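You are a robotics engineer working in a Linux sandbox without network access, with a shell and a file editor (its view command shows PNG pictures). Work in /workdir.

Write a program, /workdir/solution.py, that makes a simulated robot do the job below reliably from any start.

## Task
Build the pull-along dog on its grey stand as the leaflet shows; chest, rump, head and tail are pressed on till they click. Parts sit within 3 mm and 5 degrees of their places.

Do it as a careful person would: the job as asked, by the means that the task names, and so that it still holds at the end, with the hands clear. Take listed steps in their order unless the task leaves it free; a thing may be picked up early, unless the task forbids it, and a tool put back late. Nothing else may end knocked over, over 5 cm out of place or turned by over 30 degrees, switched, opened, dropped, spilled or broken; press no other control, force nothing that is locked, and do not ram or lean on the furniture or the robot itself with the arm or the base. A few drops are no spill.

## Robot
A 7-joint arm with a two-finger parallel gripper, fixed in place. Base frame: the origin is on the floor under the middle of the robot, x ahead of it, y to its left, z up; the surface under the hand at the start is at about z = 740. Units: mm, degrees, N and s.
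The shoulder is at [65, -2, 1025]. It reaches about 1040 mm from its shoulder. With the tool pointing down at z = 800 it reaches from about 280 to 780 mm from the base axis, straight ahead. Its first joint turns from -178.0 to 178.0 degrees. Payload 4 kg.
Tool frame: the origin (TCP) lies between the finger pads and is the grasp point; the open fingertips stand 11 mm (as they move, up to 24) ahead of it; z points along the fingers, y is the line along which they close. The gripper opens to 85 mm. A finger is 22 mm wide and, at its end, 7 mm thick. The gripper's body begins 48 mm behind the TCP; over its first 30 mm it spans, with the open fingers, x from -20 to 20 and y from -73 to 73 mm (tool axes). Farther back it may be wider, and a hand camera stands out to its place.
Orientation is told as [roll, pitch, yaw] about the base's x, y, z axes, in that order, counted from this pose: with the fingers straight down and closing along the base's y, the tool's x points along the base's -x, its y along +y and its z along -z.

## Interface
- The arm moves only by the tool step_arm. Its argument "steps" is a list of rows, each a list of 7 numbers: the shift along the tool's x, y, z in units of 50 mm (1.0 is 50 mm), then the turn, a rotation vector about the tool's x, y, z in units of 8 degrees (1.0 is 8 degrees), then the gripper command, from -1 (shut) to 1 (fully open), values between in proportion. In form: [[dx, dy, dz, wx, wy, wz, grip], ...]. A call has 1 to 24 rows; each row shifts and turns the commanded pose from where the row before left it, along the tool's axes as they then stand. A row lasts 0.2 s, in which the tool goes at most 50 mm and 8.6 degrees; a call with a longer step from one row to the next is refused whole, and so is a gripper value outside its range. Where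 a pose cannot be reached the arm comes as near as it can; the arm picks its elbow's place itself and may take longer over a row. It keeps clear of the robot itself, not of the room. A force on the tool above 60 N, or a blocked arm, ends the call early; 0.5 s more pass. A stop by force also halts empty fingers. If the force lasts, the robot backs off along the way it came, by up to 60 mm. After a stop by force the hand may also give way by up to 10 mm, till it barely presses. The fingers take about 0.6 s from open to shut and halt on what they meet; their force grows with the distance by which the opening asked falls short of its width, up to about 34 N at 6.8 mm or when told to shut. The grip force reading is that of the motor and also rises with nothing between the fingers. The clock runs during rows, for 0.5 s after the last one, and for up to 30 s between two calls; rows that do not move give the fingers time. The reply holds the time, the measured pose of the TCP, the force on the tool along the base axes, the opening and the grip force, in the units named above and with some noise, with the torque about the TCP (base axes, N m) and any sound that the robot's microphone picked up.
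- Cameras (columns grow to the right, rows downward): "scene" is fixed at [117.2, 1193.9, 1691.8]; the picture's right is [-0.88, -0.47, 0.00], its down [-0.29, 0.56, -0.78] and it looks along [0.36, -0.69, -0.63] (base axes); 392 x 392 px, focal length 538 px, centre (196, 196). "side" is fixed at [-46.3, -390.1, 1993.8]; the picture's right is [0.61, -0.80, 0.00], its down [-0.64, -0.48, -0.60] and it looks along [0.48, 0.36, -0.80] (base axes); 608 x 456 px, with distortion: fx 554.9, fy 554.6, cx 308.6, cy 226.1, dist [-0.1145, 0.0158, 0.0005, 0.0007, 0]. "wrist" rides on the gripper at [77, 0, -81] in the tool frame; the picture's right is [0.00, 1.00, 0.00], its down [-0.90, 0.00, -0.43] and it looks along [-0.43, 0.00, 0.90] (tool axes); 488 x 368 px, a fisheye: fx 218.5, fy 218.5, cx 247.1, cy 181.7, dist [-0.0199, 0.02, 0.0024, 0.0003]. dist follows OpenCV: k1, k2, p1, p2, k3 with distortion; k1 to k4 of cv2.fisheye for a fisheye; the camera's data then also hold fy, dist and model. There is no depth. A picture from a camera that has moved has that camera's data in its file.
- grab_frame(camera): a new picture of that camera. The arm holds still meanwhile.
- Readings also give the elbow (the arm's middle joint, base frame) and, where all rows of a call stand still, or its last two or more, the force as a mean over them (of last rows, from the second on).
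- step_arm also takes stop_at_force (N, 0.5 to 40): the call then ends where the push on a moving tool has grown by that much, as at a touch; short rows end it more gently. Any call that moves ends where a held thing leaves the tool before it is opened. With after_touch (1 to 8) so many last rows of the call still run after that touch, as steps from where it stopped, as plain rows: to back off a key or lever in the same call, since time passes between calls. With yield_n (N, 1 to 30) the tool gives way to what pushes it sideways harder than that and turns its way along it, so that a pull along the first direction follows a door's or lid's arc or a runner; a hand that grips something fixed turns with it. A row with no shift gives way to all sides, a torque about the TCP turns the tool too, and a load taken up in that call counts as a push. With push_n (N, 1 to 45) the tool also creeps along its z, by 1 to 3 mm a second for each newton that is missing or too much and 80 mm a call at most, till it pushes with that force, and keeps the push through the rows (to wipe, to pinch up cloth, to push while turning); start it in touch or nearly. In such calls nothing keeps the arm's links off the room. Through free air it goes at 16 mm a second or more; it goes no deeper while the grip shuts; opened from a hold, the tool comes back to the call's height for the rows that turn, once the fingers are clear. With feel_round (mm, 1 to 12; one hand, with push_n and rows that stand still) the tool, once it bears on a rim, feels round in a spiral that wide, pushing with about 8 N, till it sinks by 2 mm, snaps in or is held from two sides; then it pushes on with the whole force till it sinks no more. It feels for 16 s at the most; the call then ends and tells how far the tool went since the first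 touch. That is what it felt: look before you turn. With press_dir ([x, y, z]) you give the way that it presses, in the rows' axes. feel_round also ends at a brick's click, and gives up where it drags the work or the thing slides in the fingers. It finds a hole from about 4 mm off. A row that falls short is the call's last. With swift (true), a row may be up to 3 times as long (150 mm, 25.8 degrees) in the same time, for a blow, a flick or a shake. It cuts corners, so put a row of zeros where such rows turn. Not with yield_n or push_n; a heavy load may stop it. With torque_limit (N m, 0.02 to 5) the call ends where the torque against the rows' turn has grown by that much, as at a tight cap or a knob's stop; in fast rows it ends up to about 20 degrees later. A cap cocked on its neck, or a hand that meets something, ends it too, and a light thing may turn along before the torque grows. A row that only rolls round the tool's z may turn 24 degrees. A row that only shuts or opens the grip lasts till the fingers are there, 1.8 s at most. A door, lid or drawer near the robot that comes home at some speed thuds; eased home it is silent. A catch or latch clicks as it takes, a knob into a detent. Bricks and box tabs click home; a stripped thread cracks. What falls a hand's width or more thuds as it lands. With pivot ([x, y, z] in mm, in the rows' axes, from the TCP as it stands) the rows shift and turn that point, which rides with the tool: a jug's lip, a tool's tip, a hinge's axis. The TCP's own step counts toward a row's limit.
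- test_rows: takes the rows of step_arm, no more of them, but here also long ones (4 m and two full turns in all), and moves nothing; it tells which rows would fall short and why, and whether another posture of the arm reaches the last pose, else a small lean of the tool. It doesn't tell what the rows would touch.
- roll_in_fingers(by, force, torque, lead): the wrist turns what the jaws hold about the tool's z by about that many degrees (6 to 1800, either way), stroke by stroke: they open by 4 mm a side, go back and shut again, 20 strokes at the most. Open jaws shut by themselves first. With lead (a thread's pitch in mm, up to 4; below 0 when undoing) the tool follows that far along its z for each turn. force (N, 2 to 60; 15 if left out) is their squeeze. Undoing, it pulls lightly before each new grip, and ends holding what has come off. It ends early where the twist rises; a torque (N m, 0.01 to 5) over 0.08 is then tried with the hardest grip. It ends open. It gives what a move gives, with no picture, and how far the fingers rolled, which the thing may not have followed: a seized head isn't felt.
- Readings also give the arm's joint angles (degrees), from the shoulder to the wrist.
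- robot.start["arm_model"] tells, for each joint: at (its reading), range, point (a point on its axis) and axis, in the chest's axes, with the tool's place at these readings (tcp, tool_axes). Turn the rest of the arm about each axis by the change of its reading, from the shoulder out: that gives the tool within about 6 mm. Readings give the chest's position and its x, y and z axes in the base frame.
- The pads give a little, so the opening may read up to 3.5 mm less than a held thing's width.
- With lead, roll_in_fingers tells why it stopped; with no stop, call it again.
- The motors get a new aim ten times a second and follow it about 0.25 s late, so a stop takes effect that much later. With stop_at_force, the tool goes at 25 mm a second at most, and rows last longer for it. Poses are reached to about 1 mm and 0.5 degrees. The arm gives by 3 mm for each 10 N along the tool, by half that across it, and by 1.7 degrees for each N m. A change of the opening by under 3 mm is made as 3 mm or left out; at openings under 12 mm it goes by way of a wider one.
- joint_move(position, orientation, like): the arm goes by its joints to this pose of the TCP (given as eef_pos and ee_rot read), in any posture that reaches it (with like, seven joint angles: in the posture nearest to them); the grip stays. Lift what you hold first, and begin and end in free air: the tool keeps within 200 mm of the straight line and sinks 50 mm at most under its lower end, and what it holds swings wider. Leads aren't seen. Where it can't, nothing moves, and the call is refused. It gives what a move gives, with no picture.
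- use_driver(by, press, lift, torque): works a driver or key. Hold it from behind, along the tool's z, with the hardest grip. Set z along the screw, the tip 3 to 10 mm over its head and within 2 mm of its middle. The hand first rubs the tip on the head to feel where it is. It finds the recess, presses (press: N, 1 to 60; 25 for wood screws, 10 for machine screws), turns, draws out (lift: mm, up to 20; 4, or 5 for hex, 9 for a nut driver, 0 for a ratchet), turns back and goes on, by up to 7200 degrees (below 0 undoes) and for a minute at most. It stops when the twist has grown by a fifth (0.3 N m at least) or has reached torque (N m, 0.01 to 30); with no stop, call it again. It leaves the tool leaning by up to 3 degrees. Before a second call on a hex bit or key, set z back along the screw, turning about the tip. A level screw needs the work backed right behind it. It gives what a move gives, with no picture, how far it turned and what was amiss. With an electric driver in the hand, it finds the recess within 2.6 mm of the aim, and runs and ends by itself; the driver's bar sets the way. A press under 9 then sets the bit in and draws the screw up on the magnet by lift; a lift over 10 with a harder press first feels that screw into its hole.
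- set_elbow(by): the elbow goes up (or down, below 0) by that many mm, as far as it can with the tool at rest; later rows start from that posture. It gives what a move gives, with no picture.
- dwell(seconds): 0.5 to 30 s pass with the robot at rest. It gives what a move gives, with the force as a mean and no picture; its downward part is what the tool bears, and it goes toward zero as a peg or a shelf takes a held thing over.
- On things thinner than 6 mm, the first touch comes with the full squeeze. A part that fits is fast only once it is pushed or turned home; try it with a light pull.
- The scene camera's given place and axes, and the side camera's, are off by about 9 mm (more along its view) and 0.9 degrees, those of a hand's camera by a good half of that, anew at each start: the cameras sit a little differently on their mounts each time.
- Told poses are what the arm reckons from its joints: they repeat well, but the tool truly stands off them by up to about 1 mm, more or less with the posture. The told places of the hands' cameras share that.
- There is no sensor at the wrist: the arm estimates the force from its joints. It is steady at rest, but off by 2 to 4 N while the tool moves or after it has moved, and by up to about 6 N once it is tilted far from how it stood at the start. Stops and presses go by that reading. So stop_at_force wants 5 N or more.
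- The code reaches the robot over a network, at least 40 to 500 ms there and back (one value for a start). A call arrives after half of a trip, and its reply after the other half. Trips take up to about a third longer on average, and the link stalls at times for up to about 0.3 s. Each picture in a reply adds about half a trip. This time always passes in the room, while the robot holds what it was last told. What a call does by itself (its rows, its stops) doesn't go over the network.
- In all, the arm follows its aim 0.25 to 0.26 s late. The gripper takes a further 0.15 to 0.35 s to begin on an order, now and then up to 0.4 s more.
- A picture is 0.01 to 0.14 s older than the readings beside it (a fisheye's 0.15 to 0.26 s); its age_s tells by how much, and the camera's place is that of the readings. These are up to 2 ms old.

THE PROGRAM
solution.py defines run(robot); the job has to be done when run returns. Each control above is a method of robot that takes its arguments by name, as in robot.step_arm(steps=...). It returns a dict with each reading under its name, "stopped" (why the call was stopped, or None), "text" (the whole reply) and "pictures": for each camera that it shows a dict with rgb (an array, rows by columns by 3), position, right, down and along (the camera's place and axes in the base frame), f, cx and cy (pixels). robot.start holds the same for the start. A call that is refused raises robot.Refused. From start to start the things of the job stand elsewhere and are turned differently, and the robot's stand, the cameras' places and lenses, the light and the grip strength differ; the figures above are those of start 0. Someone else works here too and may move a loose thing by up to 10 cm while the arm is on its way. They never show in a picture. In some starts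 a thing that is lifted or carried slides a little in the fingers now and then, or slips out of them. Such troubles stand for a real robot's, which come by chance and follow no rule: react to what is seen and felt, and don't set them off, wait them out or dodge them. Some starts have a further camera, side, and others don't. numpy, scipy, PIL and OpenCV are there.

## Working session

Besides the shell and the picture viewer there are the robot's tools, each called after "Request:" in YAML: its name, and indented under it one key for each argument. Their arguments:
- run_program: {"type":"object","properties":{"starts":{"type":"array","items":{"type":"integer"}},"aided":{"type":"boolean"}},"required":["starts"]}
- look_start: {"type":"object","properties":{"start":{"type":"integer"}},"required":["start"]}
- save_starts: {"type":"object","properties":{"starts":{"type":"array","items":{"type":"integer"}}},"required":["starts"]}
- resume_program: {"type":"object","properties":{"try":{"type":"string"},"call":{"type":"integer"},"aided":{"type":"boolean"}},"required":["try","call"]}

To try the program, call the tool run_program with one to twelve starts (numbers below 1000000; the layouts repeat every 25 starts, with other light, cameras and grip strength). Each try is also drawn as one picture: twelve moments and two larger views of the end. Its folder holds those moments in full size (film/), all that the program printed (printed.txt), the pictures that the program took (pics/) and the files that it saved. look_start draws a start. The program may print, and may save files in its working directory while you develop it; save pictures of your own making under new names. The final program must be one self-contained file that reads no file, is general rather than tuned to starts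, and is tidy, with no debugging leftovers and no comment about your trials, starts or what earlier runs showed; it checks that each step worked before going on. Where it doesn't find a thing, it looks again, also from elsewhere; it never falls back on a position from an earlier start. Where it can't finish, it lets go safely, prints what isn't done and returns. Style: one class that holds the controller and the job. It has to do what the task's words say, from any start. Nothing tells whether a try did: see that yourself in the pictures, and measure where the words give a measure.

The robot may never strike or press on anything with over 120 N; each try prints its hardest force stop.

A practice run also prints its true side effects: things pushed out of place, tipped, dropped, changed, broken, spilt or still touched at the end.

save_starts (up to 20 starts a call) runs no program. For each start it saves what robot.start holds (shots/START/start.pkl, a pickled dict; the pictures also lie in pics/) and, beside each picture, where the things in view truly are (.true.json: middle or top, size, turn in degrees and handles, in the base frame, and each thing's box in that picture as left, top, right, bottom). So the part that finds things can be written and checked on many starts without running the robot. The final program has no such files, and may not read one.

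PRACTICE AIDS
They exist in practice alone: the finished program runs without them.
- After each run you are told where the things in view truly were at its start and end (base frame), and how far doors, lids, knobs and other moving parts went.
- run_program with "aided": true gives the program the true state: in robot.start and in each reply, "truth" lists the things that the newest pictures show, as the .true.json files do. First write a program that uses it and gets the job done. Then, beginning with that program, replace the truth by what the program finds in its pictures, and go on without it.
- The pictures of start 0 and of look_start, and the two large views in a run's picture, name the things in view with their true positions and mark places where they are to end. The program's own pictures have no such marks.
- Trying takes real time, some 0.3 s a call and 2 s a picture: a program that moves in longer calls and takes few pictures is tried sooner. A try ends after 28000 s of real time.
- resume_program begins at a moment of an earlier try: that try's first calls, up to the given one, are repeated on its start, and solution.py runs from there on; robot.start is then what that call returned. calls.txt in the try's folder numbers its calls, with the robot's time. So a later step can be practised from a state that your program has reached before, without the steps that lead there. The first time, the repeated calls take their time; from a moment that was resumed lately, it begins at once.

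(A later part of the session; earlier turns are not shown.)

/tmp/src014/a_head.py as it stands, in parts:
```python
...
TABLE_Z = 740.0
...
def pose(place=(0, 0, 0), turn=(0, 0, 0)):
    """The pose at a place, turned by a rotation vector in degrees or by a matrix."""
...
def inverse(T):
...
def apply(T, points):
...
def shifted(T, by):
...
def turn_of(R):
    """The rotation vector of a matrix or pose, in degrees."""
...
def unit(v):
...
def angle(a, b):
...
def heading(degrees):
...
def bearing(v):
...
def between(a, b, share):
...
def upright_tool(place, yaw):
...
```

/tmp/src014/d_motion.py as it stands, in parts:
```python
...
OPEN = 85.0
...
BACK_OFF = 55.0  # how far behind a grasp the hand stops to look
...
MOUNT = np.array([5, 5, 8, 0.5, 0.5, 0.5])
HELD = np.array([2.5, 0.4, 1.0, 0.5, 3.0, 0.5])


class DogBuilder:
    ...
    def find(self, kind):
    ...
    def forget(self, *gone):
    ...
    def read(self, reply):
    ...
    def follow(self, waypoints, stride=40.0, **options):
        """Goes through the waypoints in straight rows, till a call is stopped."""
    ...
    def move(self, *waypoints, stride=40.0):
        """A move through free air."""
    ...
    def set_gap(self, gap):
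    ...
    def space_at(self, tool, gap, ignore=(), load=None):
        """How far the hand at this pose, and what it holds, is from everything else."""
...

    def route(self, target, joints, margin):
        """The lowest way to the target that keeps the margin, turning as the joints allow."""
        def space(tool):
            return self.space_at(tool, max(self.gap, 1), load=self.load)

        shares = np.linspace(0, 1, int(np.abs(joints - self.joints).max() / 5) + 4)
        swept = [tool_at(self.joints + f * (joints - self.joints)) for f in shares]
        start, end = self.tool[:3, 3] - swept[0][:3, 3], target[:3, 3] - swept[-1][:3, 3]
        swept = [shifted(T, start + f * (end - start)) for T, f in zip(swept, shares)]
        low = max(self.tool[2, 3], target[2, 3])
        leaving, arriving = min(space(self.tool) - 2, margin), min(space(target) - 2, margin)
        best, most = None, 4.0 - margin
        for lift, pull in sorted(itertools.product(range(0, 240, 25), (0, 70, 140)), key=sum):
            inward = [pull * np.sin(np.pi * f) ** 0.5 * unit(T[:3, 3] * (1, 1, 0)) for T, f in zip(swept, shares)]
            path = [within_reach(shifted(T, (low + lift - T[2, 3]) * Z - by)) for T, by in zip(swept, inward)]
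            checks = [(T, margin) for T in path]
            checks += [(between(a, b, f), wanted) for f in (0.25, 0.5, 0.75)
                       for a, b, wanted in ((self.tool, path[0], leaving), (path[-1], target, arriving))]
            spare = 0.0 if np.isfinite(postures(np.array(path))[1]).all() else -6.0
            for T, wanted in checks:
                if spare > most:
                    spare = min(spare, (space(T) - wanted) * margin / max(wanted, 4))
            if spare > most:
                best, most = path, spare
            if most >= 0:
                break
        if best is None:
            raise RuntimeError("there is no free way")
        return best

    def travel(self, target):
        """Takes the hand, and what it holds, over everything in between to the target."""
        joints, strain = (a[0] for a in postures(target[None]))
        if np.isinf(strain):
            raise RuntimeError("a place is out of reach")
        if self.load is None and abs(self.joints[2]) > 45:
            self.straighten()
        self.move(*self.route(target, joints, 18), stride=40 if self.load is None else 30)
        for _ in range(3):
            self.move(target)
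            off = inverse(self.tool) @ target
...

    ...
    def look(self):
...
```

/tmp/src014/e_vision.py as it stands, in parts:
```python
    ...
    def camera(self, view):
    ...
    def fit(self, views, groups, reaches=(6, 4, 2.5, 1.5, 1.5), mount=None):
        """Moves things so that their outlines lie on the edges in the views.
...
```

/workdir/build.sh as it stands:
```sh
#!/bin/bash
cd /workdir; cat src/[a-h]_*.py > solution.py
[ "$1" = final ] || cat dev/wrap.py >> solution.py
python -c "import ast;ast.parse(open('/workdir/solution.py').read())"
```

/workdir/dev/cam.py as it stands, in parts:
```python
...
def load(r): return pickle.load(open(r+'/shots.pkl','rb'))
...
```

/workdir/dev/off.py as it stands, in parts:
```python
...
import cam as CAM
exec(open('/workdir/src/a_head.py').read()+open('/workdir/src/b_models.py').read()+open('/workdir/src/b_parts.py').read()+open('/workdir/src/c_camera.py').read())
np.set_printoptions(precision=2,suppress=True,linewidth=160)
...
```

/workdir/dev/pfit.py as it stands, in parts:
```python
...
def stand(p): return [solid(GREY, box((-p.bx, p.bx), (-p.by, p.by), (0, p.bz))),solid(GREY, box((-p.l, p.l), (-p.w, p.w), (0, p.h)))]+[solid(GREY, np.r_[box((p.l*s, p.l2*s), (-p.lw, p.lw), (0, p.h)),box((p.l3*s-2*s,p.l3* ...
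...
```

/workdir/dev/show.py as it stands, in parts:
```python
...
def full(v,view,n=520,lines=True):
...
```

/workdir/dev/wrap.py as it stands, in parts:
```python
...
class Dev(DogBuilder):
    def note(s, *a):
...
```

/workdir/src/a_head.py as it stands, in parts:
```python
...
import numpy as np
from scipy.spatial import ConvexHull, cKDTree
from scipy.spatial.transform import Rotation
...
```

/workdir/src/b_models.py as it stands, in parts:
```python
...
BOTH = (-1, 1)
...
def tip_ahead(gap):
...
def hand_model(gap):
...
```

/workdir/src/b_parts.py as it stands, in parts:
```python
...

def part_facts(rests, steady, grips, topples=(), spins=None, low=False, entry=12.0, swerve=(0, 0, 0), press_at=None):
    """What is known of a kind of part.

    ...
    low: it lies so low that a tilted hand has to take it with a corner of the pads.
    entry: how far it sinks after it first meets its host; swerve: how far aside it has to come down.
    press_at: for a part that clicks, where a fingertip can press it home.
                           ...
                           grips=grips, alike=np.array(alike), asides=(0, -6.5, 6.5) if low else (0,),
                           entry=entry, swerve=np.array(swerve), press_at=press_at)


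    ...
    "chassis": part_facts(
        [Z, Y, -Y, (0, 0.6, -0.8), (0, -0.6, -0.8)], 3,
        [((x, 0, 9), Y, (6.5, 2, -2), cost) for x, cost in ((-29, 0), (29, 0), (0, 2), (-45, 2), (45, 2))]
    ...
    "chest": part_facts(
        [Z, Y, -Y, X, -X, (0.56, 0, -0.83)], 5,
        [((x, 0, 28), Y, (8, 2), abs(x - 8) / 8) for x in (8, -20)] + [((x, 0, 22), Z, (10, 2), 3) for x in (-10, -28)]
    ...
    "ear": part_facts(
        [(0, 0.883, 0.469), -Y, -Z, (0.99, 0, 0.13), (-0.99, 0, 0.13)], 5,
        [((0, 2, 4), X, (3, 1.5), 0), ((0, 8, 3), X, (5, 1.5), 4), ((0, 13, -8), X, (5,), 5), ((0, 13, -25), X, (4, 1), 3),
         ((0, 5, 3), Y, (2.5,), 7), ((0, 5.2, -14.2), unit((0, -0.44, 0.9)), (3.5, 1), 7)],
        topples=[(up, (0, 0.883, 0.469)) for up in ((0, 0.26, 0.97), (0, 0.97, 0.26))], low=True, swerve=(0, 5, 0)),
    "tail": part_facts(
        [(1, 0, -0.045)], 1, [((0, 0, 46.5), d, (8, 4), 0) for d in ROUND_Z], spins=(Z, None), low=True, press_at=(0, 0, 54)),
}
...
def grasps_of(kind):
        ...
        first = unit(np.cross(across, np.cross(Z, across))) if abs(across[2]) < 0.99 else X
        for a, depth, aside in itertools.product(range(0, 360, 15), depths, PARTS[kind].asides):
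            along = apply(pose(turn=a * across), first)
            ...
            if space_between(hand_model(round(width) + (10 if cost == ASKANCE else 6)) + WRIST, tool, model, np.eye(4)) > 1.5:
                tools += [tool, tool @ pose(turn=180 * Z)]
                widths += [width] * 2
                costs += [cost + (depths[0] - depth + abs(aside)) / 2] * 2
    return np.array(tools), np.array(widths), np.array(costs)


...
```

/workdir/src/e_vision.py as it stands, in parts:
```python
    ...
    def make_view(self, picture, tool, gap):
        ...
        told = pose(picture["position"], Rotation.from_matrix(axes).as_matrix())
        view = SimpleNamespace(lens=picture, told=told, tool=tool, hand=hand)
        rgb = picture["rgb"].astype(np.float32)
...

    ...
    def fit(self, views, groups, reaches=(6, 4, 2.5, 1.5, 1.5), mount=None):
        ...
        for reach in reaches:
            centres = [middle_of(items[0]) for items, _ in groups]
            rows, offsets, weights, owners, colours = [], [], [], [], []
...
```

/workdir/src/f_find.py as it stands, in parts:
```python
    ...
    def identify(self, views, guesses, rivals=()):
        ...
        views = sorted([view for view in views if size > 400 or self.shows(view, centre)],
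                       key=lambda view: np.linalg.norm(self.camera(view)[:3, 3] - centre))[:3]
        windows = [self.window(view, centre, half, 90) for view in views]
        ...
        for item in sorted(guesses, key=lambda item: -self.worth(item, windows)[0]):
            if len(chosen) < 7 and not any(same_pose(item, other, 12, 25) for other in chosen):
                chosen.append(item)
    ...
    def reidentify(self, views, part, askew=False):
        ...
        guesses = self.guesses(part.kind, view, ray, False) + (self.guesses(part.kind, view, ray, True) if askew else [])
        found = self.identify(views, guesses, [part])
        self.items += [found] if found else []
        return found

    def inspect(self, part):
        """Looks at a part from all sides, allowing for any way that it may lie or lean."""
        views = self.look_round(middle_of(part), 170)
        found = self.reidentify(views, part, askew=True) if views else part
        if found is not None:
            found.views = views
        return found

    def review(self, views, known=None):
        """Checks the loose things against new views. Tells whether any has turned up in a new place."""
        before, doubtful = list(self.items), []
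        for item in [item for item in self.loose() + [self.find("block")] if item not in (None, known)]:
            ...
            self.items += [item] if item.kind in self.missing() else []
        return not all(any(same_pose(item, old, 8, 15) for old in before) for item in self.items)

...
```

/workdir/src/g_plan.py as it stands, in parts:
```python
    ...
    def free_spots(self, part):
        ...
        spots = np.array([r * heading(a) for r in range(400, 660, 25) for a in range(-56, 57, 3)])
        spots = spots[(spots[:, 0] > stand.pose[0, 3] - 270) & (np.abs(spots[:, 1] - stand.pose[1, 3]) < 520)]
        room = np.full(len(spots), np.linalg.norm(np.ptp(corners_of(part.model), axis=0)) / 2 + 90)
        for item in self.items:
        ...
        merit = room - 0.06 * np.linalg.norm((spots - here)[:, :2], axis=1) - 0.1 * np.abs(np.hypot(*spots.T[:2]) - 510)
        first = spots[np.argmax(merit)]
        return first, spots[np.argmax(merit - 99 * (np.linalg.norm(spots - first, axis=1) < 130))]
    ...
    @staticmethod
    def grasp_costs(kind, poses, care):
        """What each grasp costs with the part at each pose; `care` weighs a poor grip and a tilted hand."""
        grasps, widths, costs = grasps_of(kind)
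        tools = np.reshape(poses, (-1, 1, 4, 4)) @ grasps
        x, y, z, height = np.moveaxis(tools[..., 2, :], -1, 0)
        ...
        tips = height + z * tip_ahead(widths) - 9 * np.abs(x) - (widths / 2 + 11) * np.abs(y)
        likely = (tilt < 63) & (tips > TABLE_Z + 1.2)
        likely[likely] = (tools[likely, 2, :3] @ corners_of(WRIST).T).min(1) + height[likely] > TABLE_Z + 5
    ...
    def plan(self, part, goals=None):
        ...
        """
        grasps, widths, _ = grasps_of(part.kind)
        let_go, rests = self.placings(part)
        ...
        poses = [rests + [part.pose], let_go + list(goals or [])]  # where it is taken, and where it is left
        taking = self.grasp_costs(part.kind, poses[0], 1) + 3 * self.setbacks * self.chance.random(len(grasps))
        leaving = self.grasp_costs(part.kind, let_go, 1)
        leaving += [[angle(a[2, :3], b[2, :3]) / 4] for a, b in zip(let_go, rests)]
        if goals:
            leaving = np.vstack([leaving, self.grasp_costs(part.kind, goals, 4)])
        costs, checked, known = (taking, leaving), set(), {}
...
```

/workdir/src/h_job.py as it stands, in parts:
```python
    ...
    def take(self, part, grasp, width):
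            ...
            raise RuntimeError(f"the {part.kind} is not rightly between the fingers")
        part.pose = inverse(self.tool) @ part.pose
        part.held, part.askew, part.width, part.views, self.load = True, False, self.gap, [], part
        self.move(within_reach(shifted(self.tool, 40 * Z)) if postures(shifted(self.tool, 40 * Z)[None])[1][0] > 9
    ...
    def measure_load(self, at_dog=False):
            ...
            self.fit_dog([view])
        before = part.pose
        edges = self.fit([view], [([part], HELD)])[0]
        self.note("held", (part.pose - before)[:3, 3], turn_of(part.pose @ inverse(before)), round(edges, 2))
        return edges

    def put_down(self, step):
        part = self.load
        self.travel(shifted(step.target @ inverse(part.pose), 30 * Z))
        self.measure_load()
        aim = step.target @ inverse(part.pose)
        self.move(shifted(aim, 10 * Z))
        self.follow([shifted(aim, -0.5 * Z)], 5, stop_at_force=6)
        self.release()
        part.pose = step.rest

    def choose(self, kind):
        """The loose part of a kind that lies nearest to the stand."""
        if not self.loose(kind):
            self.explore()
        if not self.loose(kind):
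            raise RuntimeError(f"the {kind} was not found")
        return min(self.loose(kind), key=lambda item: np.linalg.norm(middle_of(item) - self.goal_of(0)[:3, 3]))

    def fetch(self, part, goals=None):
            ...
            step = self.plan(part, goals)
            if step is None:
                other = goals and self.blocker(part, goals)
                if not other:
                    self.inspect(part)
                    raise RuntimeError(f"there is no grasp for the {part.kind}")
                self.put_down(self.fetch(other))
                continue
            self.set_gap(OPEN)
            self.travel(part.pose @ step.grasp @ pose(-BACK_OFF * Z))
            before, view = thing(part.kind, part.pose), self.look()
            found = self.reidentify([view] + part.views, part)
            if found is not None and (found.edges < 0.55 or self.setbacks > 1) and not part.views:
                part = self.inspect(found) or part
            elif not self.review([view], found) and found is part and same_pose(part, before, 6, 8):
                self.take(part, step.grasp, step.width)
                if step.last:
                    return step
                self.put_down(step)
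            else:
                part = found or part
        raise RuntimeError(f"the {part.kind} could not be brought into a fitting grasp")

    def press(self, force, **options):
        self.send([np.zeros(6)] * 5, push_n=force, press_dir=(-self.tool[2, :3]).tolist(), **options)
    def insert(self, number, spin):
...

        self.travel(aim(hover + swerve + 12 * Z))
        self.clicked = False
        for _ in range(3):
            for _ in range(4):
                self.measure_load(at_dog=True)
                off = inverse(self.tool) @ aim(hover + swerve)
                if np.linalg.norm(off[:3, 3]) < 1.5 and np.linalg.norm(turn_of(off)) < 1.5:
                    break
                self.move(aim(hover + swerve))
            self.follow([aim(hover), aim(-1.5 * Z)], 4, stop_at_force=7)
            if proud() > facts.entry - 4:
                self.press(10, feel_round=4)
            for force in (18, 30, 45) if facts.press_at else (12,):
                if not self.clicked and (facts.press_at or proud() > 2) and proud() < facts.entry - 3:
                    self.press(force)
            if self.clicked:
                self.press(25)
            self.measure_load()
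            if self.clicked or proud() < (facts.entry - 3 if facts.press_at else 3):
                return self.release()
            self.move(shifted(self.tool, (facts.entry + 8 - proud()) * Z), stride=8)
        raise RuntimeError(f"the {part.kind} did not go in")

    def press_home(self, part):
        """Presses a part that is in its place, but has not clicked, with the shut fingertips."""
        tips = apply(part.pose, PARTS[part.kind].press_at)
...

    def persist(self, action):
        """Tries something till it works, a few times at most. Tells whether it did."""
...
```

```bash
cd /workdir; cat > dev/ed.py <<'E'
def sub(f,a,b):
    f='/workdir/'+f;s=open(f).read(); assert s.count(a)==1,(f,a,s.count(a)); open(f,'w').write(s.replace(a,b))
def span(f,a,z,b):
    f='/workdir/'+f;s=open(f).read(); assert s.count(a)==1,(f,a,s.count(a)); i=s.index(a);j=s.index(z,i+1) if z else len(s); open(f,'w').write(s[:i]+b+s[j:])
E
cp -r src /tmp/src015; python - <<'E'
exec(open('/workdir/dev/ed.py').read())
f='src/b_parts.py'
sub(f,'''def part_facts(rests, steady, grips, topples=(), spins=None, low=False, entry=12.0, swerve=(0, 0, 0), press_at=None):''',
'''def part_facts(rests, steady, grips, topples=(), spins=None, low=False, slender=False, play=(0.4, 0.5),
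               entry=12.0, swerve=(0, 0, 0), press_at=None):''')
sub(f,'''    entry: how far''','''    slender: it cannot be measured in the fingers where the camera sees it end on.
    play: how far it may sit off the middle between the pads, and how far turned against them.
    entry: how far''')
sub(f,'''                           entry=entry,''','''                           slender=slender, play=np.array([2.5, play[0], 1, play[1], 3, play[1]]),
                           entry=entry,''')
sub(f,'[Z, Y, -Y, (0, 0.6, -0.8), (0, -0.6, -0.8)], 3,','[Z, Y, -Y, (0, 0.6, -0.8), (0, -0.6, -0.8), -Z], 3,')
sub(f,'[Z, Y, -Y, X, -X, (0.56, 0, -0.83)], 5,','[Z, Y, -Y, X, -X, (0.4, 0, -0.92), (-0.86, 0, -0.51)], 5,')
sub(f,'''[(0, 0.883, 0.469), -Y, -Z, (0.99, 0, 0.13), (-0.99, 0, 0.13)], 5,''','''[(0.3 * s, 0.847, 0.438) for s in BOTH] + [-Y, -Z] + [(0.99 * s, 0, -0.13) for s in BOTH] + [(0, 0.883, 0.469)], 6,''')
sub(f,'''topples=[(up, (0, 0.883, 0.469)) for up in ((0, 0.26, 0.97), (0, 0.97, 0.26))], low=True, swerve=(0, 5, 0)),''',
'''topples=[(up, (0.3, 0.847, 0.438)) for up in ((0, 0.26, 0.97), (0, 0.883, 0.469), (0, 0.97, 0.26))],
        low=True, slender=True, play=(1, 5), swerve=(0, 5, 0)),''')
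sub(f,'''[(1, 0, -0.045)], 1, [((0, 0, 46.5), d, (8, 4), 0) for d in ROUND_Z], spins=(Z, None), low=True, press_at=(0, 0, 54)),''',
'''[(1, 0, 0.045)], 1, [((0, 0, 46.5), d, (8, 4), 0) for d in ROUND_Z], topples=[((0.7, 0, 0.7), (1, 0, 0.045))],
        spins=(Z, None), low=True, slender=True, play=(0.4, 1.5), press_at=(0, 0, 54)),''')
sub(f,'''                tools += [tool, tool @ pose(turn=180 * Z)]
                widths += [width] * 2
                costs += [cost + (depths[0] - depth + abs(aside)) / 2] * 2
''','''                for T in (tool, tool @ pose(turn=180 * Z)):
                    end_on = max(34 - angle(apply(T, CAMERA_PLACE) - centre, Z), 0) * PARTS[kind].slender
                    tools.append(T), widths.append(width)
                    costs.append(cost + end_on + (depths[0] - depth + abs(aside)) / 2)
''')
f='src/d_motion.py'
sub(f,'HELD = np.array([2.5, 0.4, 1.0, 0.5, 3.0, 0.5])\n','')
span(f,'    def route(self','    def travel','''    def route(self, target, joints, margin):
        """A way to the target that keeps the margin and turns as the joints allow. What is held stays low."""
        def space(tool):
            return self.space_at(tool, max(self.gap, 1), load=self.load)

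        def at_height(tool, z):
            return within_reach(shifted(tool, (z - tool[2, 3]) * Z))

        def least_height(tool, z):
            if self.load is not None:
                z = max(z, TABLE_Z + 55 + tool[2, 3] - apply(tool @ self.load.pose, corners_of(self.load.model))[:, 2].min())
            while z < 1200 and (room := space(at_height(tool, z))) < margin:
                z += max(margin - room, 12)
            return z

        shares = np.linspace(0, 1, int(np.abs(joints - self.joints).max() / 4) + 4)
        swept = [tool_at(self.joints + f * (joints - self.joints)) for f in shares]
        start, end = self.tool[:3, 3] - swept[0][:3, 3], target[:3, 3] - swept[-1][:3, 3]
        swept = [shifted(T, start + f * (end - start)) for T, f in zip(swept, shares)]
        floors = np.full(len(shares), max(self.tool[2, 3], target[2, 3]) if self.load is None else TABLE_Z)
        floors[[0, -1]] = np.maximum(floors[[0, -1]], (self.tool[2, 3], target[2, 3]))
        leaving, arriving = min(space(self.tool) - 2, margin), min(space(target) - 2, margin)
        routes = []
        for pull in (0, 70, 140):
            path = [shifted(T, -pull * np.sin(np.pi * f) ** 0.5 * unit(T[:3, 3] * (1, 1, 0))) for T, f in zip(swept, shares)]
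            heights = maximum_filter1d([least_height(T, z) for T, z in zip(path, floors)], 3)
            way = np.cumsum(np.r_[0, np.linalg.norm(np.diff(np.array(path)[:, :2, 3], axis=0), axis=1) + 8])
            heights = (heights - 1.5 * np.abs(way - way[:, None])).max(1)
            path = [at_height(T, z) for T, z in zip(path, heights)]
            ends = [(space(between(a, b, f)) - wanted) * margin / max(wanted, 4) for f in (0.25, 0.5, 0.75)
                    for a, b, wanted in ((self.tool, path[0], leaving), (path[-1], target, arriving))]
            spare = min(ends + [0.0 if np.isfinite(postures(np.array(path))[1]).all() else -6.0])
            if spare > 4 - margin and heights.max() < 1200:
                routes.append((heights.max() + pull - 30 * spare, path))
            if spare == 0 and heights.max() < max(floors.max(), 930) + 70:
                break
        if not routes:
            raise RuntimeError("there is no free way")
        return min(routes, key=lambda route: route[0])[1]

''')
sub(f,'abs(self.joints[2]) > 45','abs(self.joints[2]) > 28')
sub(f,'stride=40 if self.load is None else 30)','stride=40 if self.load is None else 24)')
sub('src/a_head.py','from scipy.spatial import ConvexHull','from scipy.ndimage import maximum_filter1d\nfrom scipy.spatial import ConvexHull')
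f='src/e_vision.py'
sub(f,'''            centres = [middle_of(items[0]) for items, _ in groups]''','''            centres = [(tip_ahead(views[0].gap) - 6) * Z if items[0].held else middle_of(items[0]) for items, _ in groups]''')
sub(f,'told=told, tool=tool, hand=hand)','told=told, tool=tool, gap=gap, hand=hand)')
f='src/f_find.py'
sub(f,'''key=lambda view: np.linalg.norm(self.camera(view)[:3, 3] - centre))[:3]''','''key=lambda view: np.linalg.norm(self.camera(view)[:3, 3] - centre))[:4]''')
sub(f,'''            if len(chosen) < 7 and not any(same_pose(item, other, 12, 25) for other in chosen):''',
'''            if len(chosen) < 8 and not any(same_pose(item, other, 12, 25) and angle(item.pose[2, :3], other.pose[2, :3]) < 14
                                           for other in chosen):''')
sub(f,'''        found = self.identify(views, guesses, [part])
        self.items += [found] if found else []
        return found
''','''        found = self.identify(views, guesses, [part])
        if found is not None:
            found.views = views
            self.items.append(found)
        return found
''')
sub(f,'''        found = self.reidentify(views, part, askew=True) if views else part
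        if found is not None:
            found.views = views
        return found
''','''        return self.reidentify(views, part, askew=True) if views else part

    def presence(self, item, views):
        """How well a thing's colours show where it is thought to be: 1 or more if it seems to be there."""
        middle, known = middle_of(item), self.items
        near = [view for view in views
                if self.shows(view, middle) and np.linalg.norm(self.camera(view)[:3, 3] - middle) < 520]
        size = np.linalg.norm(np.ptp(corners_of(item.model), axis=0))
        self.forget(item)
        agreed = self.worth(item, [self.window(view, middle, size / 2, 40) for view in near])[1]
        self.items = known
        return agreed / LEAST_AGREED[item.kind]
''')
span(f,'''        before, doubtful = list''','''        return not all(any(same''','''        before = list(self.items)
        checked = [(item, self.presence(item, views)) for item in self.loose() + [self.find("block")]
                   if item not in (None, known)]
        self.forget(*[item for item, presence in checked if presence < 1])
        self.search(views)
        for item, presence in checked:
            if 0.4 < presence < 1 and item.kind in self.missing():
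                self.items.append(item)
''')
f='src/g_plan.py'
sub(f,'''        spots = spots[(spots[:, 0] > stand.pose[0, 3] - 270) & (np.abs(spots[:, 1] - stand.pose[1, 3]) < 520)]
''','''        x, y, _ = (spots - stand.pose[:3, 3]).T
        from_edge = np.minimum(x + 375, 635 - np.abs(y + 15))
''')
sub(f,'''        first = spots[np.argmax(merit)]''','''        merit += np.interp(from_edge, (90, 110, 260), (-300, -30, 0))
        first = spots[np.argmax(merit)]''')
sub(f,'''    def grasp_costs(kind, poses, care):
        """What each grasp costs with the part at each pose; `care` weighs a poor grip and a tilted hand."""
        grasps, widths, costs = grasps_of(kind)
''','''    def grasp_costs(poses, grasps, widths, costs, care=1):
        """What each grasp costs with the part at each pose; `care` weighs a poor grip and a tilted hand."""
''')
sub(f,'grasps, widths, _ = grasps_of(part.kind)','grasps, widths, _ = choice = grasps_of(part.kind)')
sub(f,'self.grasp_costs(part.kind, poses[0], 1)','self.grasp_costs(poses[0], *choice)')
sub(f,'self.grasp_costs(part.kind, let_go, 1)','self.grasp_costs(let_go, *choice)')
sub(f,'self.grasp_costs(part.kind, goals, 4)','self.grasp_costs(goals, *choice, care=4)')
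f='src/h_job.py'
sub(f,'''        part.pose = inverse(self.tool) @ part.pose
''','''        part.pose = part.seat = inverse(self.tool) @ part.pose
''')
span(f,'''        before = part.pose
        edges = self.fit([view], [([part], HELD)])[0]''','''    def choose''','''        before = part.pose
        trials = []
        for seat in (part.seat, part.pose):
            part.pose = seat
            trials.append((self.fit([view], [([part], PARTS[part.kind].play)])[0], part.pose))
        edges, part.pose = trials[trials[1][0] > trials[0][0] + 0.05]
        self.note("held", (part.pose - before)[:3, 3], turn_of(part.pose @ inverse(before)), round(edges, 2))

    def put_down(self, target, rest):
        """Lowers the held part onto the table at the target, where it will come to rest in the other pose."""
        part = self.load
        self.travel(shifted(target @ inverse(part.pose), 40 * Z))
        self.measure_load()
        aim = target @ inverse(part.pose)
        self.follow([shifted(aim, 25 * Z), shifted(aim, -0.5 * Z)], 4, stop_at_force=6)
        self.release()
        part.pose = rest

    def clear_away(self, part):
        step = self.fetch(part)
        self.put_down(step.target, step.rest)

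''')
span(f,'''            if step is None:
                other''','''        raise RuntimeError(f"the {part.kind} could not''','''            if step is None:
                if len(part.views) < 3:
                    part = self.inspect(part) or part
                elif other := goals and self.blocker(part, goals):
                    self.clear_away(other)
                else:
                    part.views = []
                    raise RuntimeError(f"there is no grasp for the {part.kind}")
                continue
            self.set_gap(OPEN)
            self.travel(part.pose @ step.grasp @ pose(-BACK_OFF * Z))
            before, view = thing(part.kind, part.pose), self.look()
            found = self.reidentify([view] + (part.views if self.presence(part, [view]) > 1 else []), part)
            if found is not None and (found.edges < 0.55 or self.setbacks > 1) and len(found.views) < 3:
                part = self.inspect(found) or part
            elif not self.review([view], found) and found is part and same_pose(part, before, 6, 8):
                self.take(part, step.grasp, step.width)
                if step.last:
                    return step
                self.put_down(step.target, step.rest)
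            else:
                part = found or part
''')
span(f,'''        self.travel(aim(hover + swerve + 12 * Z))''','''    def press_home''','''        self.travel(aim(hover + swerve + 12 * Z))
        self.clicked = False
        for attempt in range(5):
            for _ in range(4):
                self.measure_load(at_dog=True)
                off = inverse(self.tool) @ aim(hover + swerve)
                if np.linalg.norm(off[:3, 3]) < 1.5 and np.linalg.norm(turn_of(off)) < 1.5:
                    break
                self.move(aim(hover + swerve))
            aside = 1.3 * (attempt > 1) * heading(self.chance.uniform(0, 360))
            self.follow([aim(hover + aside), aim(aside - 1.5 * Z)], 2.5, stop_at_force=7)
            if proud() > facts.entry - 4 and part.kind != "tail":  # the tail would only tilt in the fingers
                self.press(10, feel_round=4)
            self.measure_load()
            for force in (18, 30, 45) if facts.press_at else (12,):
                if not self.clicked and (-3 if facts.press_at else 2) < proud() < facts.entry - 3:
                    self.press(force)
            if self.clicked:
                self.press(20)
            if self.clicked or proud() < (facts.entry - 3 if facts.press_at else min(facts.entry - 6, 6)):
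                return self.release()
            self.move(shifted(self.tool, (facts.entry + 8 - proud()) * Z), stride=8)
        raise RuntimeError(f"the {part.kind} did not go in")

''')
sub(f,'''            self.put_down(self.fetch(other))
        goal''','''            self.clear_away(other)
        goal''')
span(f,'''        part = self.load
        self.move(shifted(self.tool, 40 * Z), stride=15)''','''    def persist''','''        part, part.width = self.load, self.gap
        self.move(shifted(self.tool, 30 * Z), stride=15)
        let_go, rests = self.placings(part)
        grasps = PARTS[part.kind].alike @ inverse(part.pose)
        costs = self.grasp_costs(let_go, grasps, np.full(len(grasps), self.gap), 0)
        at, grasp = np.unravel_index(np.argmin(costs), costs.shape)
        tool = let_go[at] @ grasps[grasp]
        if np.isinf(costs.min()):
            tool = upright_tool(tool[:3, 3], bearing(tool[:3, 3]) + 180)
            body = np.r_[apply(part.pose, corners_of(part.model)), corners_of(hand_model(round(self.gap)))]
            tool = shifted(tool, (TABLE_Z + 1 - apply(tool, body)[:, 2].min()) * Z)
        self.put_down(tool @ part.pose, rests[at])
        self.inspect(part)

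''')
sub(f,'        part, part.width = self.load, self.gap\n','        part = self.load\n        part.width = self.gap\n')
E
./build.sh; python dev/tchain.py 7 9 3 0
```

```text
ear [-0.3  0.8  0.4] | 20:50>15 | 48:13>13y+ 20:50>15 | 20:18>18y+ 20:50>15
ear [0.3 0.8 0.4] | 20:18>18y+ 20:50>15 | 20:50>15 | 19:32>32y+ 20:50>15
ear [-0. -1. -0.] | 18:60>45z+ 20:50>15 | NONE | 18:60>45z+ 20:50>15
ear [-0. -0. -1.] | 26:45>60y+ 20:50>15 | 21:15>15z- 26:60>45y+ 20:50>15 | 26:15>15z- 26:60>45y+ 20:50>15
ear [-1.   0.  -0.1] | 48:19>58y+ 20:50>15 | 21:23>23x- 48:19>58y+ 20:50>15 | 48:19>58y+ 20:50>15
ear [ 1.   0.  -0.1] | 48:19>58y+ 20:50>15 | 48:19>58y+ 20:50>15 | 21:23>23x+ 48:19>58y+ 20:50>15
ear [0.  0.9 0.5] | 19:47>15 | 48:15>3y+ 20:50>15 | 20:13>21y+ 20:50>15
tail [1. 0. 0.] | 18:3>3x+ 18:57>30 | 18:27>60 | 18:18>18x+ 18:57>30
chest [0. 0. 1.] | 40:0>0 | 40:15>15 | 40:15>15
chest [0. 1. 0.] | 14:45>45z+ 40:0>0 | 44:15>15y+ 14:60>30 | 44:15>15y+ 14:60>30
chest [-0. -1. -0.] | 14:45>45z+ 40:0>0 | 44:15>15y- 14:45>45z+ 40:0>0 | 14:45>45z+ 40:0>0
chest [1. 0. 0.] | 40:30>60z+ 40:0>0 | 40:60>30z+ 40:0>0 | 40:15>15x+ 40:45>45z+ 40:0>0
chest [-1. -0. -0.] | 40:45>45z+ 40:0>0 | 40:15>15x- 40:60>30 | 40:60>30
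chest [ 0.4  0.  -0.9] | 40:7>60x+ 40:45>45z+ 40:0>0 | 40:7>60x+ 40:45>45z+ 40:0>0 | 40:53>60x- 40:60>30
chest [-0.9  0.  -0.5] | 44:31>0x- 40:60>30 | 40:29>60x- 40:60>30 | 14:61>60z+ 40:0>0
chassis [0. 0. 1.] | 40:0>0 | 40:0>0 | 40:15>15
chassis [0. 1. 0.] | 18:0>44y+ 40:0>0 | 18:15>46y+ 40:0>0 | 18:15>46y+ 40:0>0
chassis [-0. -1. -0.] | 18:0>44y- 40:0>0 | 18:15>46y- 40:0>0 | 18:15>46y- 40:0>0
chassis [ 0.   0.6 -0.8] | 18:53>44y+ 40:0>0 | 18:55>46y+ 40:0>0 | NONE
chassis [ 0.  -0.6 -0.8] | 18:53>44y- 40:0>0 | 18:59>51y- 40:0>0 | 18:53>44y- 40:0>0
chassis [-0. -0. -1.] | NONE | NONE | NONE
```

```bash
cd /workdir; python - <<'E'
exec(open('/workdir/dev/ed.py').read())
sub('src/b_parts.py','''unit((0, -0.44, 0.9)), (3.5, 1), 7)],''','''unit((0, -0.44, 0.9)), (3.5, 1), 7), ((0, 12, -14.2), Z, (2, 0), 9)],''')
E
./build.sh; python dev/tchain.py 7 | sed -n 3,4p; python dev/tplan.py | cut -c1-260
```

```text
ear [-0. -1. -0.] | 18:60>45z+ 20:50>15 | 44:15>15y- 18:60>45z+ 20:50>15 | 18:60>45z+ 20:50>15
ear [-0. -0. -1.] | 26:45>60y+ 20:50>15 | 21:15>15z- 26:60>45y+ 20:50>15 | 26:15>15z- 26:60>45y+ 20:50>15
100 | chas (clear chest True) 40:0>0 | whee 70:0>0 | whee 70:30>0 | ches 14:30>60 40:0>0 | rump 40:0>0 | coll 38:60>60 38:0>0 | head 40:15>15 | ear 20:2>18 20:50>15 | ear NONENone | tail 18:0>0 t=47
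101 | chas 40:0>0 | whee 70:0>0 | whee 70:0>0 | ches 14:60>30 40:0>0 | rump 40:0>0 | coll 38:15>15 | head 40:0>0 | ear 19:47>15 | ear 19:2>18 20:50>15 | tail 18:0>0 t=31
102 | chas 40:0>0 | whee 70:0>0 | whee (aside head) 70:30>0 | ches 14:45>45 40:0>0 | rump 40:0>0 | coll 38:0>0 | head 40:0>0 | ear 20:4>18 20:50>15 | ear 19:62>0 | tail 18:0>0 t=32
103 | chas 40:0>0 | whee 70:0>0 | whee 70:0>0 | ches 14:30>60 40:0>0 | rump 40:0>0 | coll 38:0>0 | head 40:15>15 | ear 19:47>15 | ear NONENone | tail 18:0>0 t=20
104 | chas 40:15>15 | whee 70:0>0 | whee 70:0>0 | ches 14:45>45 40:0>0 | rump 40:0>0 | coll 38:0>0 | head 57:30>30 40:0>0 | ear 20:2>18 20:50>15 | ear 20:13>21 20:50>15 | tail 18:0>0 t=42
105 | chas (clear ear True) 40:0>0 | whee 70:0>0 | whee 70:0>0 | ches 44:0>0 14:45>45 40:0>0 | rump 40:0>0 | coll 38:0>0 | head 40:0>0 | ear 19:47>15 | ear NONENone | tail 18:0>0 t=26
106 | chas (clear wheels True) 40:0>0 | whee 70:0>0 | whee 70:0>0 | ches 14:0>0 14:45>45 40:0>0 | rump 40:0>0 | coll 38:30>30 38:0>0 | head 40:30>30 | ear 48:15>3 20:50>15 | ear 20:13>21 20:50>15 | tail 18:0>0 t=15
107 | chas 40:0>0 | whee 70:0>0 | whee 70:0>0 | ches 14:0>0 14:45>45 40:0>0 | rump 40:0>0 | coll 38:0>0 | head 57:45>45 40:0>0 | ear 20:2>18 20:50>15 | ear 20:2>18 20:50>15 | tail 18:15>15 t=24
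108 | chas 40:0>0 | whee 70:0>0 | whee 70:0>0 | ches 14:0>0 14:45>45 40:0>0 | rump 40:0>0 | coll 38:0>0 | head 40:0>0 | ear 19:47>15 | ear 19:62>0 | tail 18:0>0 t=21
109 | chas (clear wheels True) 40:0>0 | whee 70:30>0 | whee 70:0>0 | ches 14:0>0 14:45>45 40:0>0 | rump 40:0>0 | coll 38:0>0 | head 40:0>0 | ear 20:13>21 20:50>15 | ear 20:11>21 20:50>15 | tail 18:0>0 t=13
110 | chas (clear rump True) 40:0>0 | whee 70:0>0 | whee 70:45>15 | ches 14:30>60 40:0>0 | rump 40:0>0 | coll 38:0>0 | head 40:15>15 | ear 19:47>15 | ear 19:62>0 | tail 18:30>30 t=7
111 | chas 40:0>0 | whee 70:0>0 | whee 70:30>0 | ches 14:30>60 40:0>0 | rump 40:0>0 | coll 38:0>0 | head 40:0>0 | ear 20:13>21 20:50>15 | ear 20:13>21 20:50>15 | tail 18:15>15 t=22
112 | chas 40:0>0 | whee 70:0>0 | whee 70:30>0 | ches 14:45>45 40:0>0 | rump 40:0>0 | coll 38:15>15 | head 40:0>0 | ear 21:28>15 20:50>15 | ear NONENone | tail 18:0>0 t=12
113 | chas 40:0>0 | whee 70:0>0 | whee 70:0>0 | ches 14:0>0 14:45>45 40:0>0 | rump 40:0>0 | coll 38:0>0 | head 40:0>0 | ear 17:32>30 | ear 19:62>0 | tail 18:15>15 t=10
114 | chas (clear ear True) 40:0>0 | whee 70:0>0 | whee 70:0>0 | ches 56:45>52 40:60>30 | rump 40:0>0 | coll 38:15>15 | head 40:0>0 | ear 20:21>21 20:50>15 | ear 20:13>21 20:50>15 | tail 18:0>0 t=20
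115 | chas (clear wheels True) 40:0>0 | whee 70:0>0 | whee 70:0>0 | ches 14:0>0 14:45>45 40:0>0 | rump 40:15>15 | coll 38:0>0 | head 40:0>0 | ear 20:13>21 20:50>15 | ear NONENone | tail 18:30>30 t=12
116 | chas 40:0>0 | whee 70:0>0 | whee 70:30>0 | ches 14:30>60 40:0>0 | rump 40:0>0 | coll 38:0>0 | head 40:0>0 | ear 19:49>15 | ear 19:62>0 | tail 18:15>15 t=18
117 | chas 40:0>0 | whee 70:0>0 | whee 70:0>0 | ches 14:45>45 40:0>0 | rump 40:0>0 | coll 38:0>0 | head 40:0>0 | ear 19:47>15 | ear 20:13>21 20:50>15 | tail 18:15>15 t=17
118 | chas (clear chest True) 40:0>0 | whee 70:0>0 | whee 70:0>0 | ches 14:45>45 40:0>0 | rump 40:0>0 | coll 38:45>45 38:0>0 | head 40:0>0 | ear 20:11>21 20:50>15 | ear 19:47>15 | tail 18:0>0 t=23
119 | chas 40:0>0 | whee 70:0>0 | whee 70:0>0 | ches 14:45>45 40:0>0 | rump 40:0>0 | coll 38:0>0 | head 40:15>15 | ear 21:28>15 20:50>15 | ear 20:50>15 | tail 18:45>45 t=10
120 | chas 40:0>0 | whee 70:0>0 | whee 70:0>0 | ches 14:45>45 40:0>0 | rump 40:0>0 | coll 38:0>0 | head 40:0>0 | ear 19:49>15 | ear 21:28>15 20:50>15 | tail 18:0>0 t=24
121 | chas 40:0>0 | whee 70:0>0 | whee 70:30>0 | ches 14:45>45 40:0>0 | rump 40:0>0 | coll 38:30>30 38:0>0 | head 40:0>0 | ear 19:47>15 | ear NONENone | tail 18:0>0 t=9
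122 | chas 40:0>0 | whee 8:15>15 70:0>0 | whee 70:45>15 | ches 14:30>60 40:0>0 | rump 40:0>0 | coll 38:0>0 | head 40:0>0 | ear 20:11>21 20:50>15 | ear 19:62>0 | tail 18:15>15 t=23
123 | chas 40:0>0 | whee 70:0>0 | whee 70:0>0 | ches 14:30>60 40:0>0 | rump 40:0>0 | coll 38:0>0 | head 40:0>0 | ear 20:2>18 20:50>15 | ear 20:13>21 20:50>15 | tail 18:15>15 t=16
```

```bash
cd /workdir; python - <<'E'
exec(open('/workdir/dev/ed.py').read())
f='src/b_parts.py'
sub(f,'itertools.product(range(0, 360, 15), depths, PARTS[kind].asides)','itertools.product(np.arange(0, 360, PARTS[kind].pitch), depths, PARTS[kind].asides)')
sub(f,'''               entry=12.0, swerve''','''               pitch=15.0, entry=12.0, swerve''')
sub(f,'''                           entry=entry,''','''                           pitch=pitch, entry=entry,''')
sub(f,'''    entry: how far''','''    pitch: the step between the hand's tilts that are tried for each grip.
    entry: how far''')
sub(f,'play=(1, 5), swerve','play=(1, 5), pitch=7.5, swerve')
sub('src/g_plan.py','(tilt < 63)','(tilt < 65)')
E
./build.sh; python dev/tplan.py | awk -F'|' '{print $1,$9,$10,$11}'
```

```text
100   ear 20:6>18 19:57>7   ear 20:2>18 19:57>8   tail 18:0>0 t=74
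101   ear 19:47>15   ear 20:10>20 19:57>7   tail 18:0>0 t=44
102   ear 20:4>18 20:50>15   ear 19:55>7   tail 18:0>0 t=43
103   ear 19:47>15   ear 20:2>18 19:57>8   tail 18:0>0 t=32
104   ear 20:6>18 20:50>15   ear 20:6>18 19:57>7   tail 18:0>0 t=54
105   ear 19:55>8   ear 19:64>0   tail 18:0>0 t=42
106   ear 48:15>3 20:50>15   ear 20:13>21 19:57>7   tail 18:0>0 t=21
107   ear 20:6>18 20:50>15   ear 20:2>18 19:57>7   tail 18:15>15 t=37
108   ear 20:40>22   ear 19:55>8   tail 18:0>0 t=26
109   ear 20:13>21 20:50>15   ear 20:11>21 19:57>7   tail 18:0>0 t=17
110   ear 19:47>15   ear 19:62>0   tail 18:30>30 t=8
111   ear 20:6>18 20:50>15   ear 20:13>21 19:57>8   tail 18:15>15 t=38
112   ear 21:28>15 20:50>15   ear 20:6>18 19:64>0   tail 18:0>0 t=16
113   ear 17:32>30   ear 19:55>8   tail 18:15>15 t=13
114   ear 20:50>15   ear 20:13>21 19:57>7   tail 18:0>0 t=23
115   ear 20:6>18 20:50>15   ear 19:57>7   tail 18:30>30 t=14
116   ear 19:49>15   ear 19:62>0   tail 18:15>15 t=20
117   ear 19:47>15   ear 20:13>21 19:57>7   tail 18:15>15 t=29
118   ear 20:11>21 20:50>15   ear 19:55>7   tail 18:0>0 t=32
119   ear 21:28>15 20:50>15   ear 19:57>7   tail 18:45>45 t=12
120   ear 19:49>15   ear 21:28>15 19:57>7   tail 18:0>0 t=35
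121   ear 20:40>23   ear 48:8>10 19:57>7   tail 18:0>0 t=17
122   ear 20:11>21 20:43>23   ear 19:55>7   tail 18:15>15 t=34
123   ear 20:6>18 20:50>15   ear 20:6>18 19:57>7   tail 18:15>15 t=24
```

```bash
cd /workdir; ./build.sh && echo built; ls runs | tail -5; sed -n 1,75p src/h_job.py
```

```text
built
014_start109
015_start109
015_start114
015_start115
015_start119
    # ------------------------------------------------------------ handling parts

    def take(self, part, grasp, width):
        """Grips a part, from just behind its grasp, and lifts it."""
        tool = part.pose @ grasp
        gaps = [min(width + extra, OPEN) for extra in (24, 16, 12)]
        self.set_gap(next((gap for gap in gaps if self.space_at(tool, gap, [part]) > 4), min(width + 8, OPEN)))
        self.move(tool @ pose(-38 * Z))
        self.follow([tool], 10, stop_at_force=10)
        if self.stopped:
            raise RuntimeError(f"the hand met something on its way to the {part.kind}")
        self.set_gap(0)
        if not width - 5 < self.gap < width + 3:
            raise RuntimeError(f"the {part.kind} is not rightly between the fingers")
        part.pose = part.seat = inverse(self.tool) @ part.pose
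        part.held, part.askew, part.width, part.views, self.load = True, False, self.gap, [], part
        self.move(within_reach(shifted(self.tool, 40 * Z)) if postures(shifted(self.tool, 40 * Z)[None])[1][0] > 9
                  else shifted(self.tool, 40 * Z), stride=15)
        self.measure_load()

    def release(self):
        """Opens the fingers a little and draws them back."""
        if self.load is not None:
            self.load.pose, self.load.held = self.tool @ self.load.pose, False
        self.load = None
        self.set_gap(min(self.gap + 9, OPEN))
        self.move(self.tool @ pose(-BACK_OFF * Z), stride=20)
        self.set_gap(OPEN)

    def fit_dog(self, views):
        """Fits the chassis and what is clicked onto it, which has a little play on the stand."""
        rigid = [item for item in self.items if item.built and (item.kind == "chassis" or item.clicked)]
        rigid = rigid or [self.find("stand")]
        base, before = rigid[0], rigid[0].pose
        self.fit(views, [(rigid, SETTLED)])
        level = resting(base.model, Z, middle_of(base), bearing(base.pose[:3, 0]), before[2, 3])
        for item in rigid[1:] + [base]:
            item.pose = level @ inverse(base.pose) @ item.pose

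    def measure_load(self, at_dog=False):
        """Measures how the part sits in the fingers, and where the dog is, in one picture."""
        part, view = self.load, self.look()
        self.check_load()
        if at_dog:
            self.fit_dog([view])
        before = part.pose
        trials = []
        for seat in (part.seat, part.pose):
            part.pose = seat
            trials.append((self.fit([view], [([part], PARTS[part.kind].play)])[0], part.pose))
        edges, part.pose = trials[trials[1][0] > trials[0][0] + 0.05]
        self.note("held", (part.pose - before)[:3, 3], turn_of(part.pose @ inverse(before)), round(edges, 2))

    def put_down(self, target, rest):
        """Lowers the held part onto the table at the target, where it will come to rest in the other pose."""
        part = self.load
        self.travel(shifted(target @ inverse(part.pose), 40 * Z))
        self.measure_load()
        aim = target @ inverse(part.pose)
        self.follow([shifted(aim, 25 * Z), shifted(aim, -0.5 * Z)], 4, stop_at_force=6)
        self.release()
        part.pose = rest

    def clear_away(self, part):
        step = self.fetch(part)
        self.put_down(step.target, step.rest)

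    def choose(self, kind):
        """The loose part of a kind that lies nearest to the stand."""
        if not self.loose(kind):
            self.explore()
        if not self.loose(kind):
            raise RuntimeError(f"the {kind} was not found")
        return min(self.loose(kind), key=lambda item: np.linalg.norm(middle_of(item) - self.goal_of(0)[:3, 3]))
```

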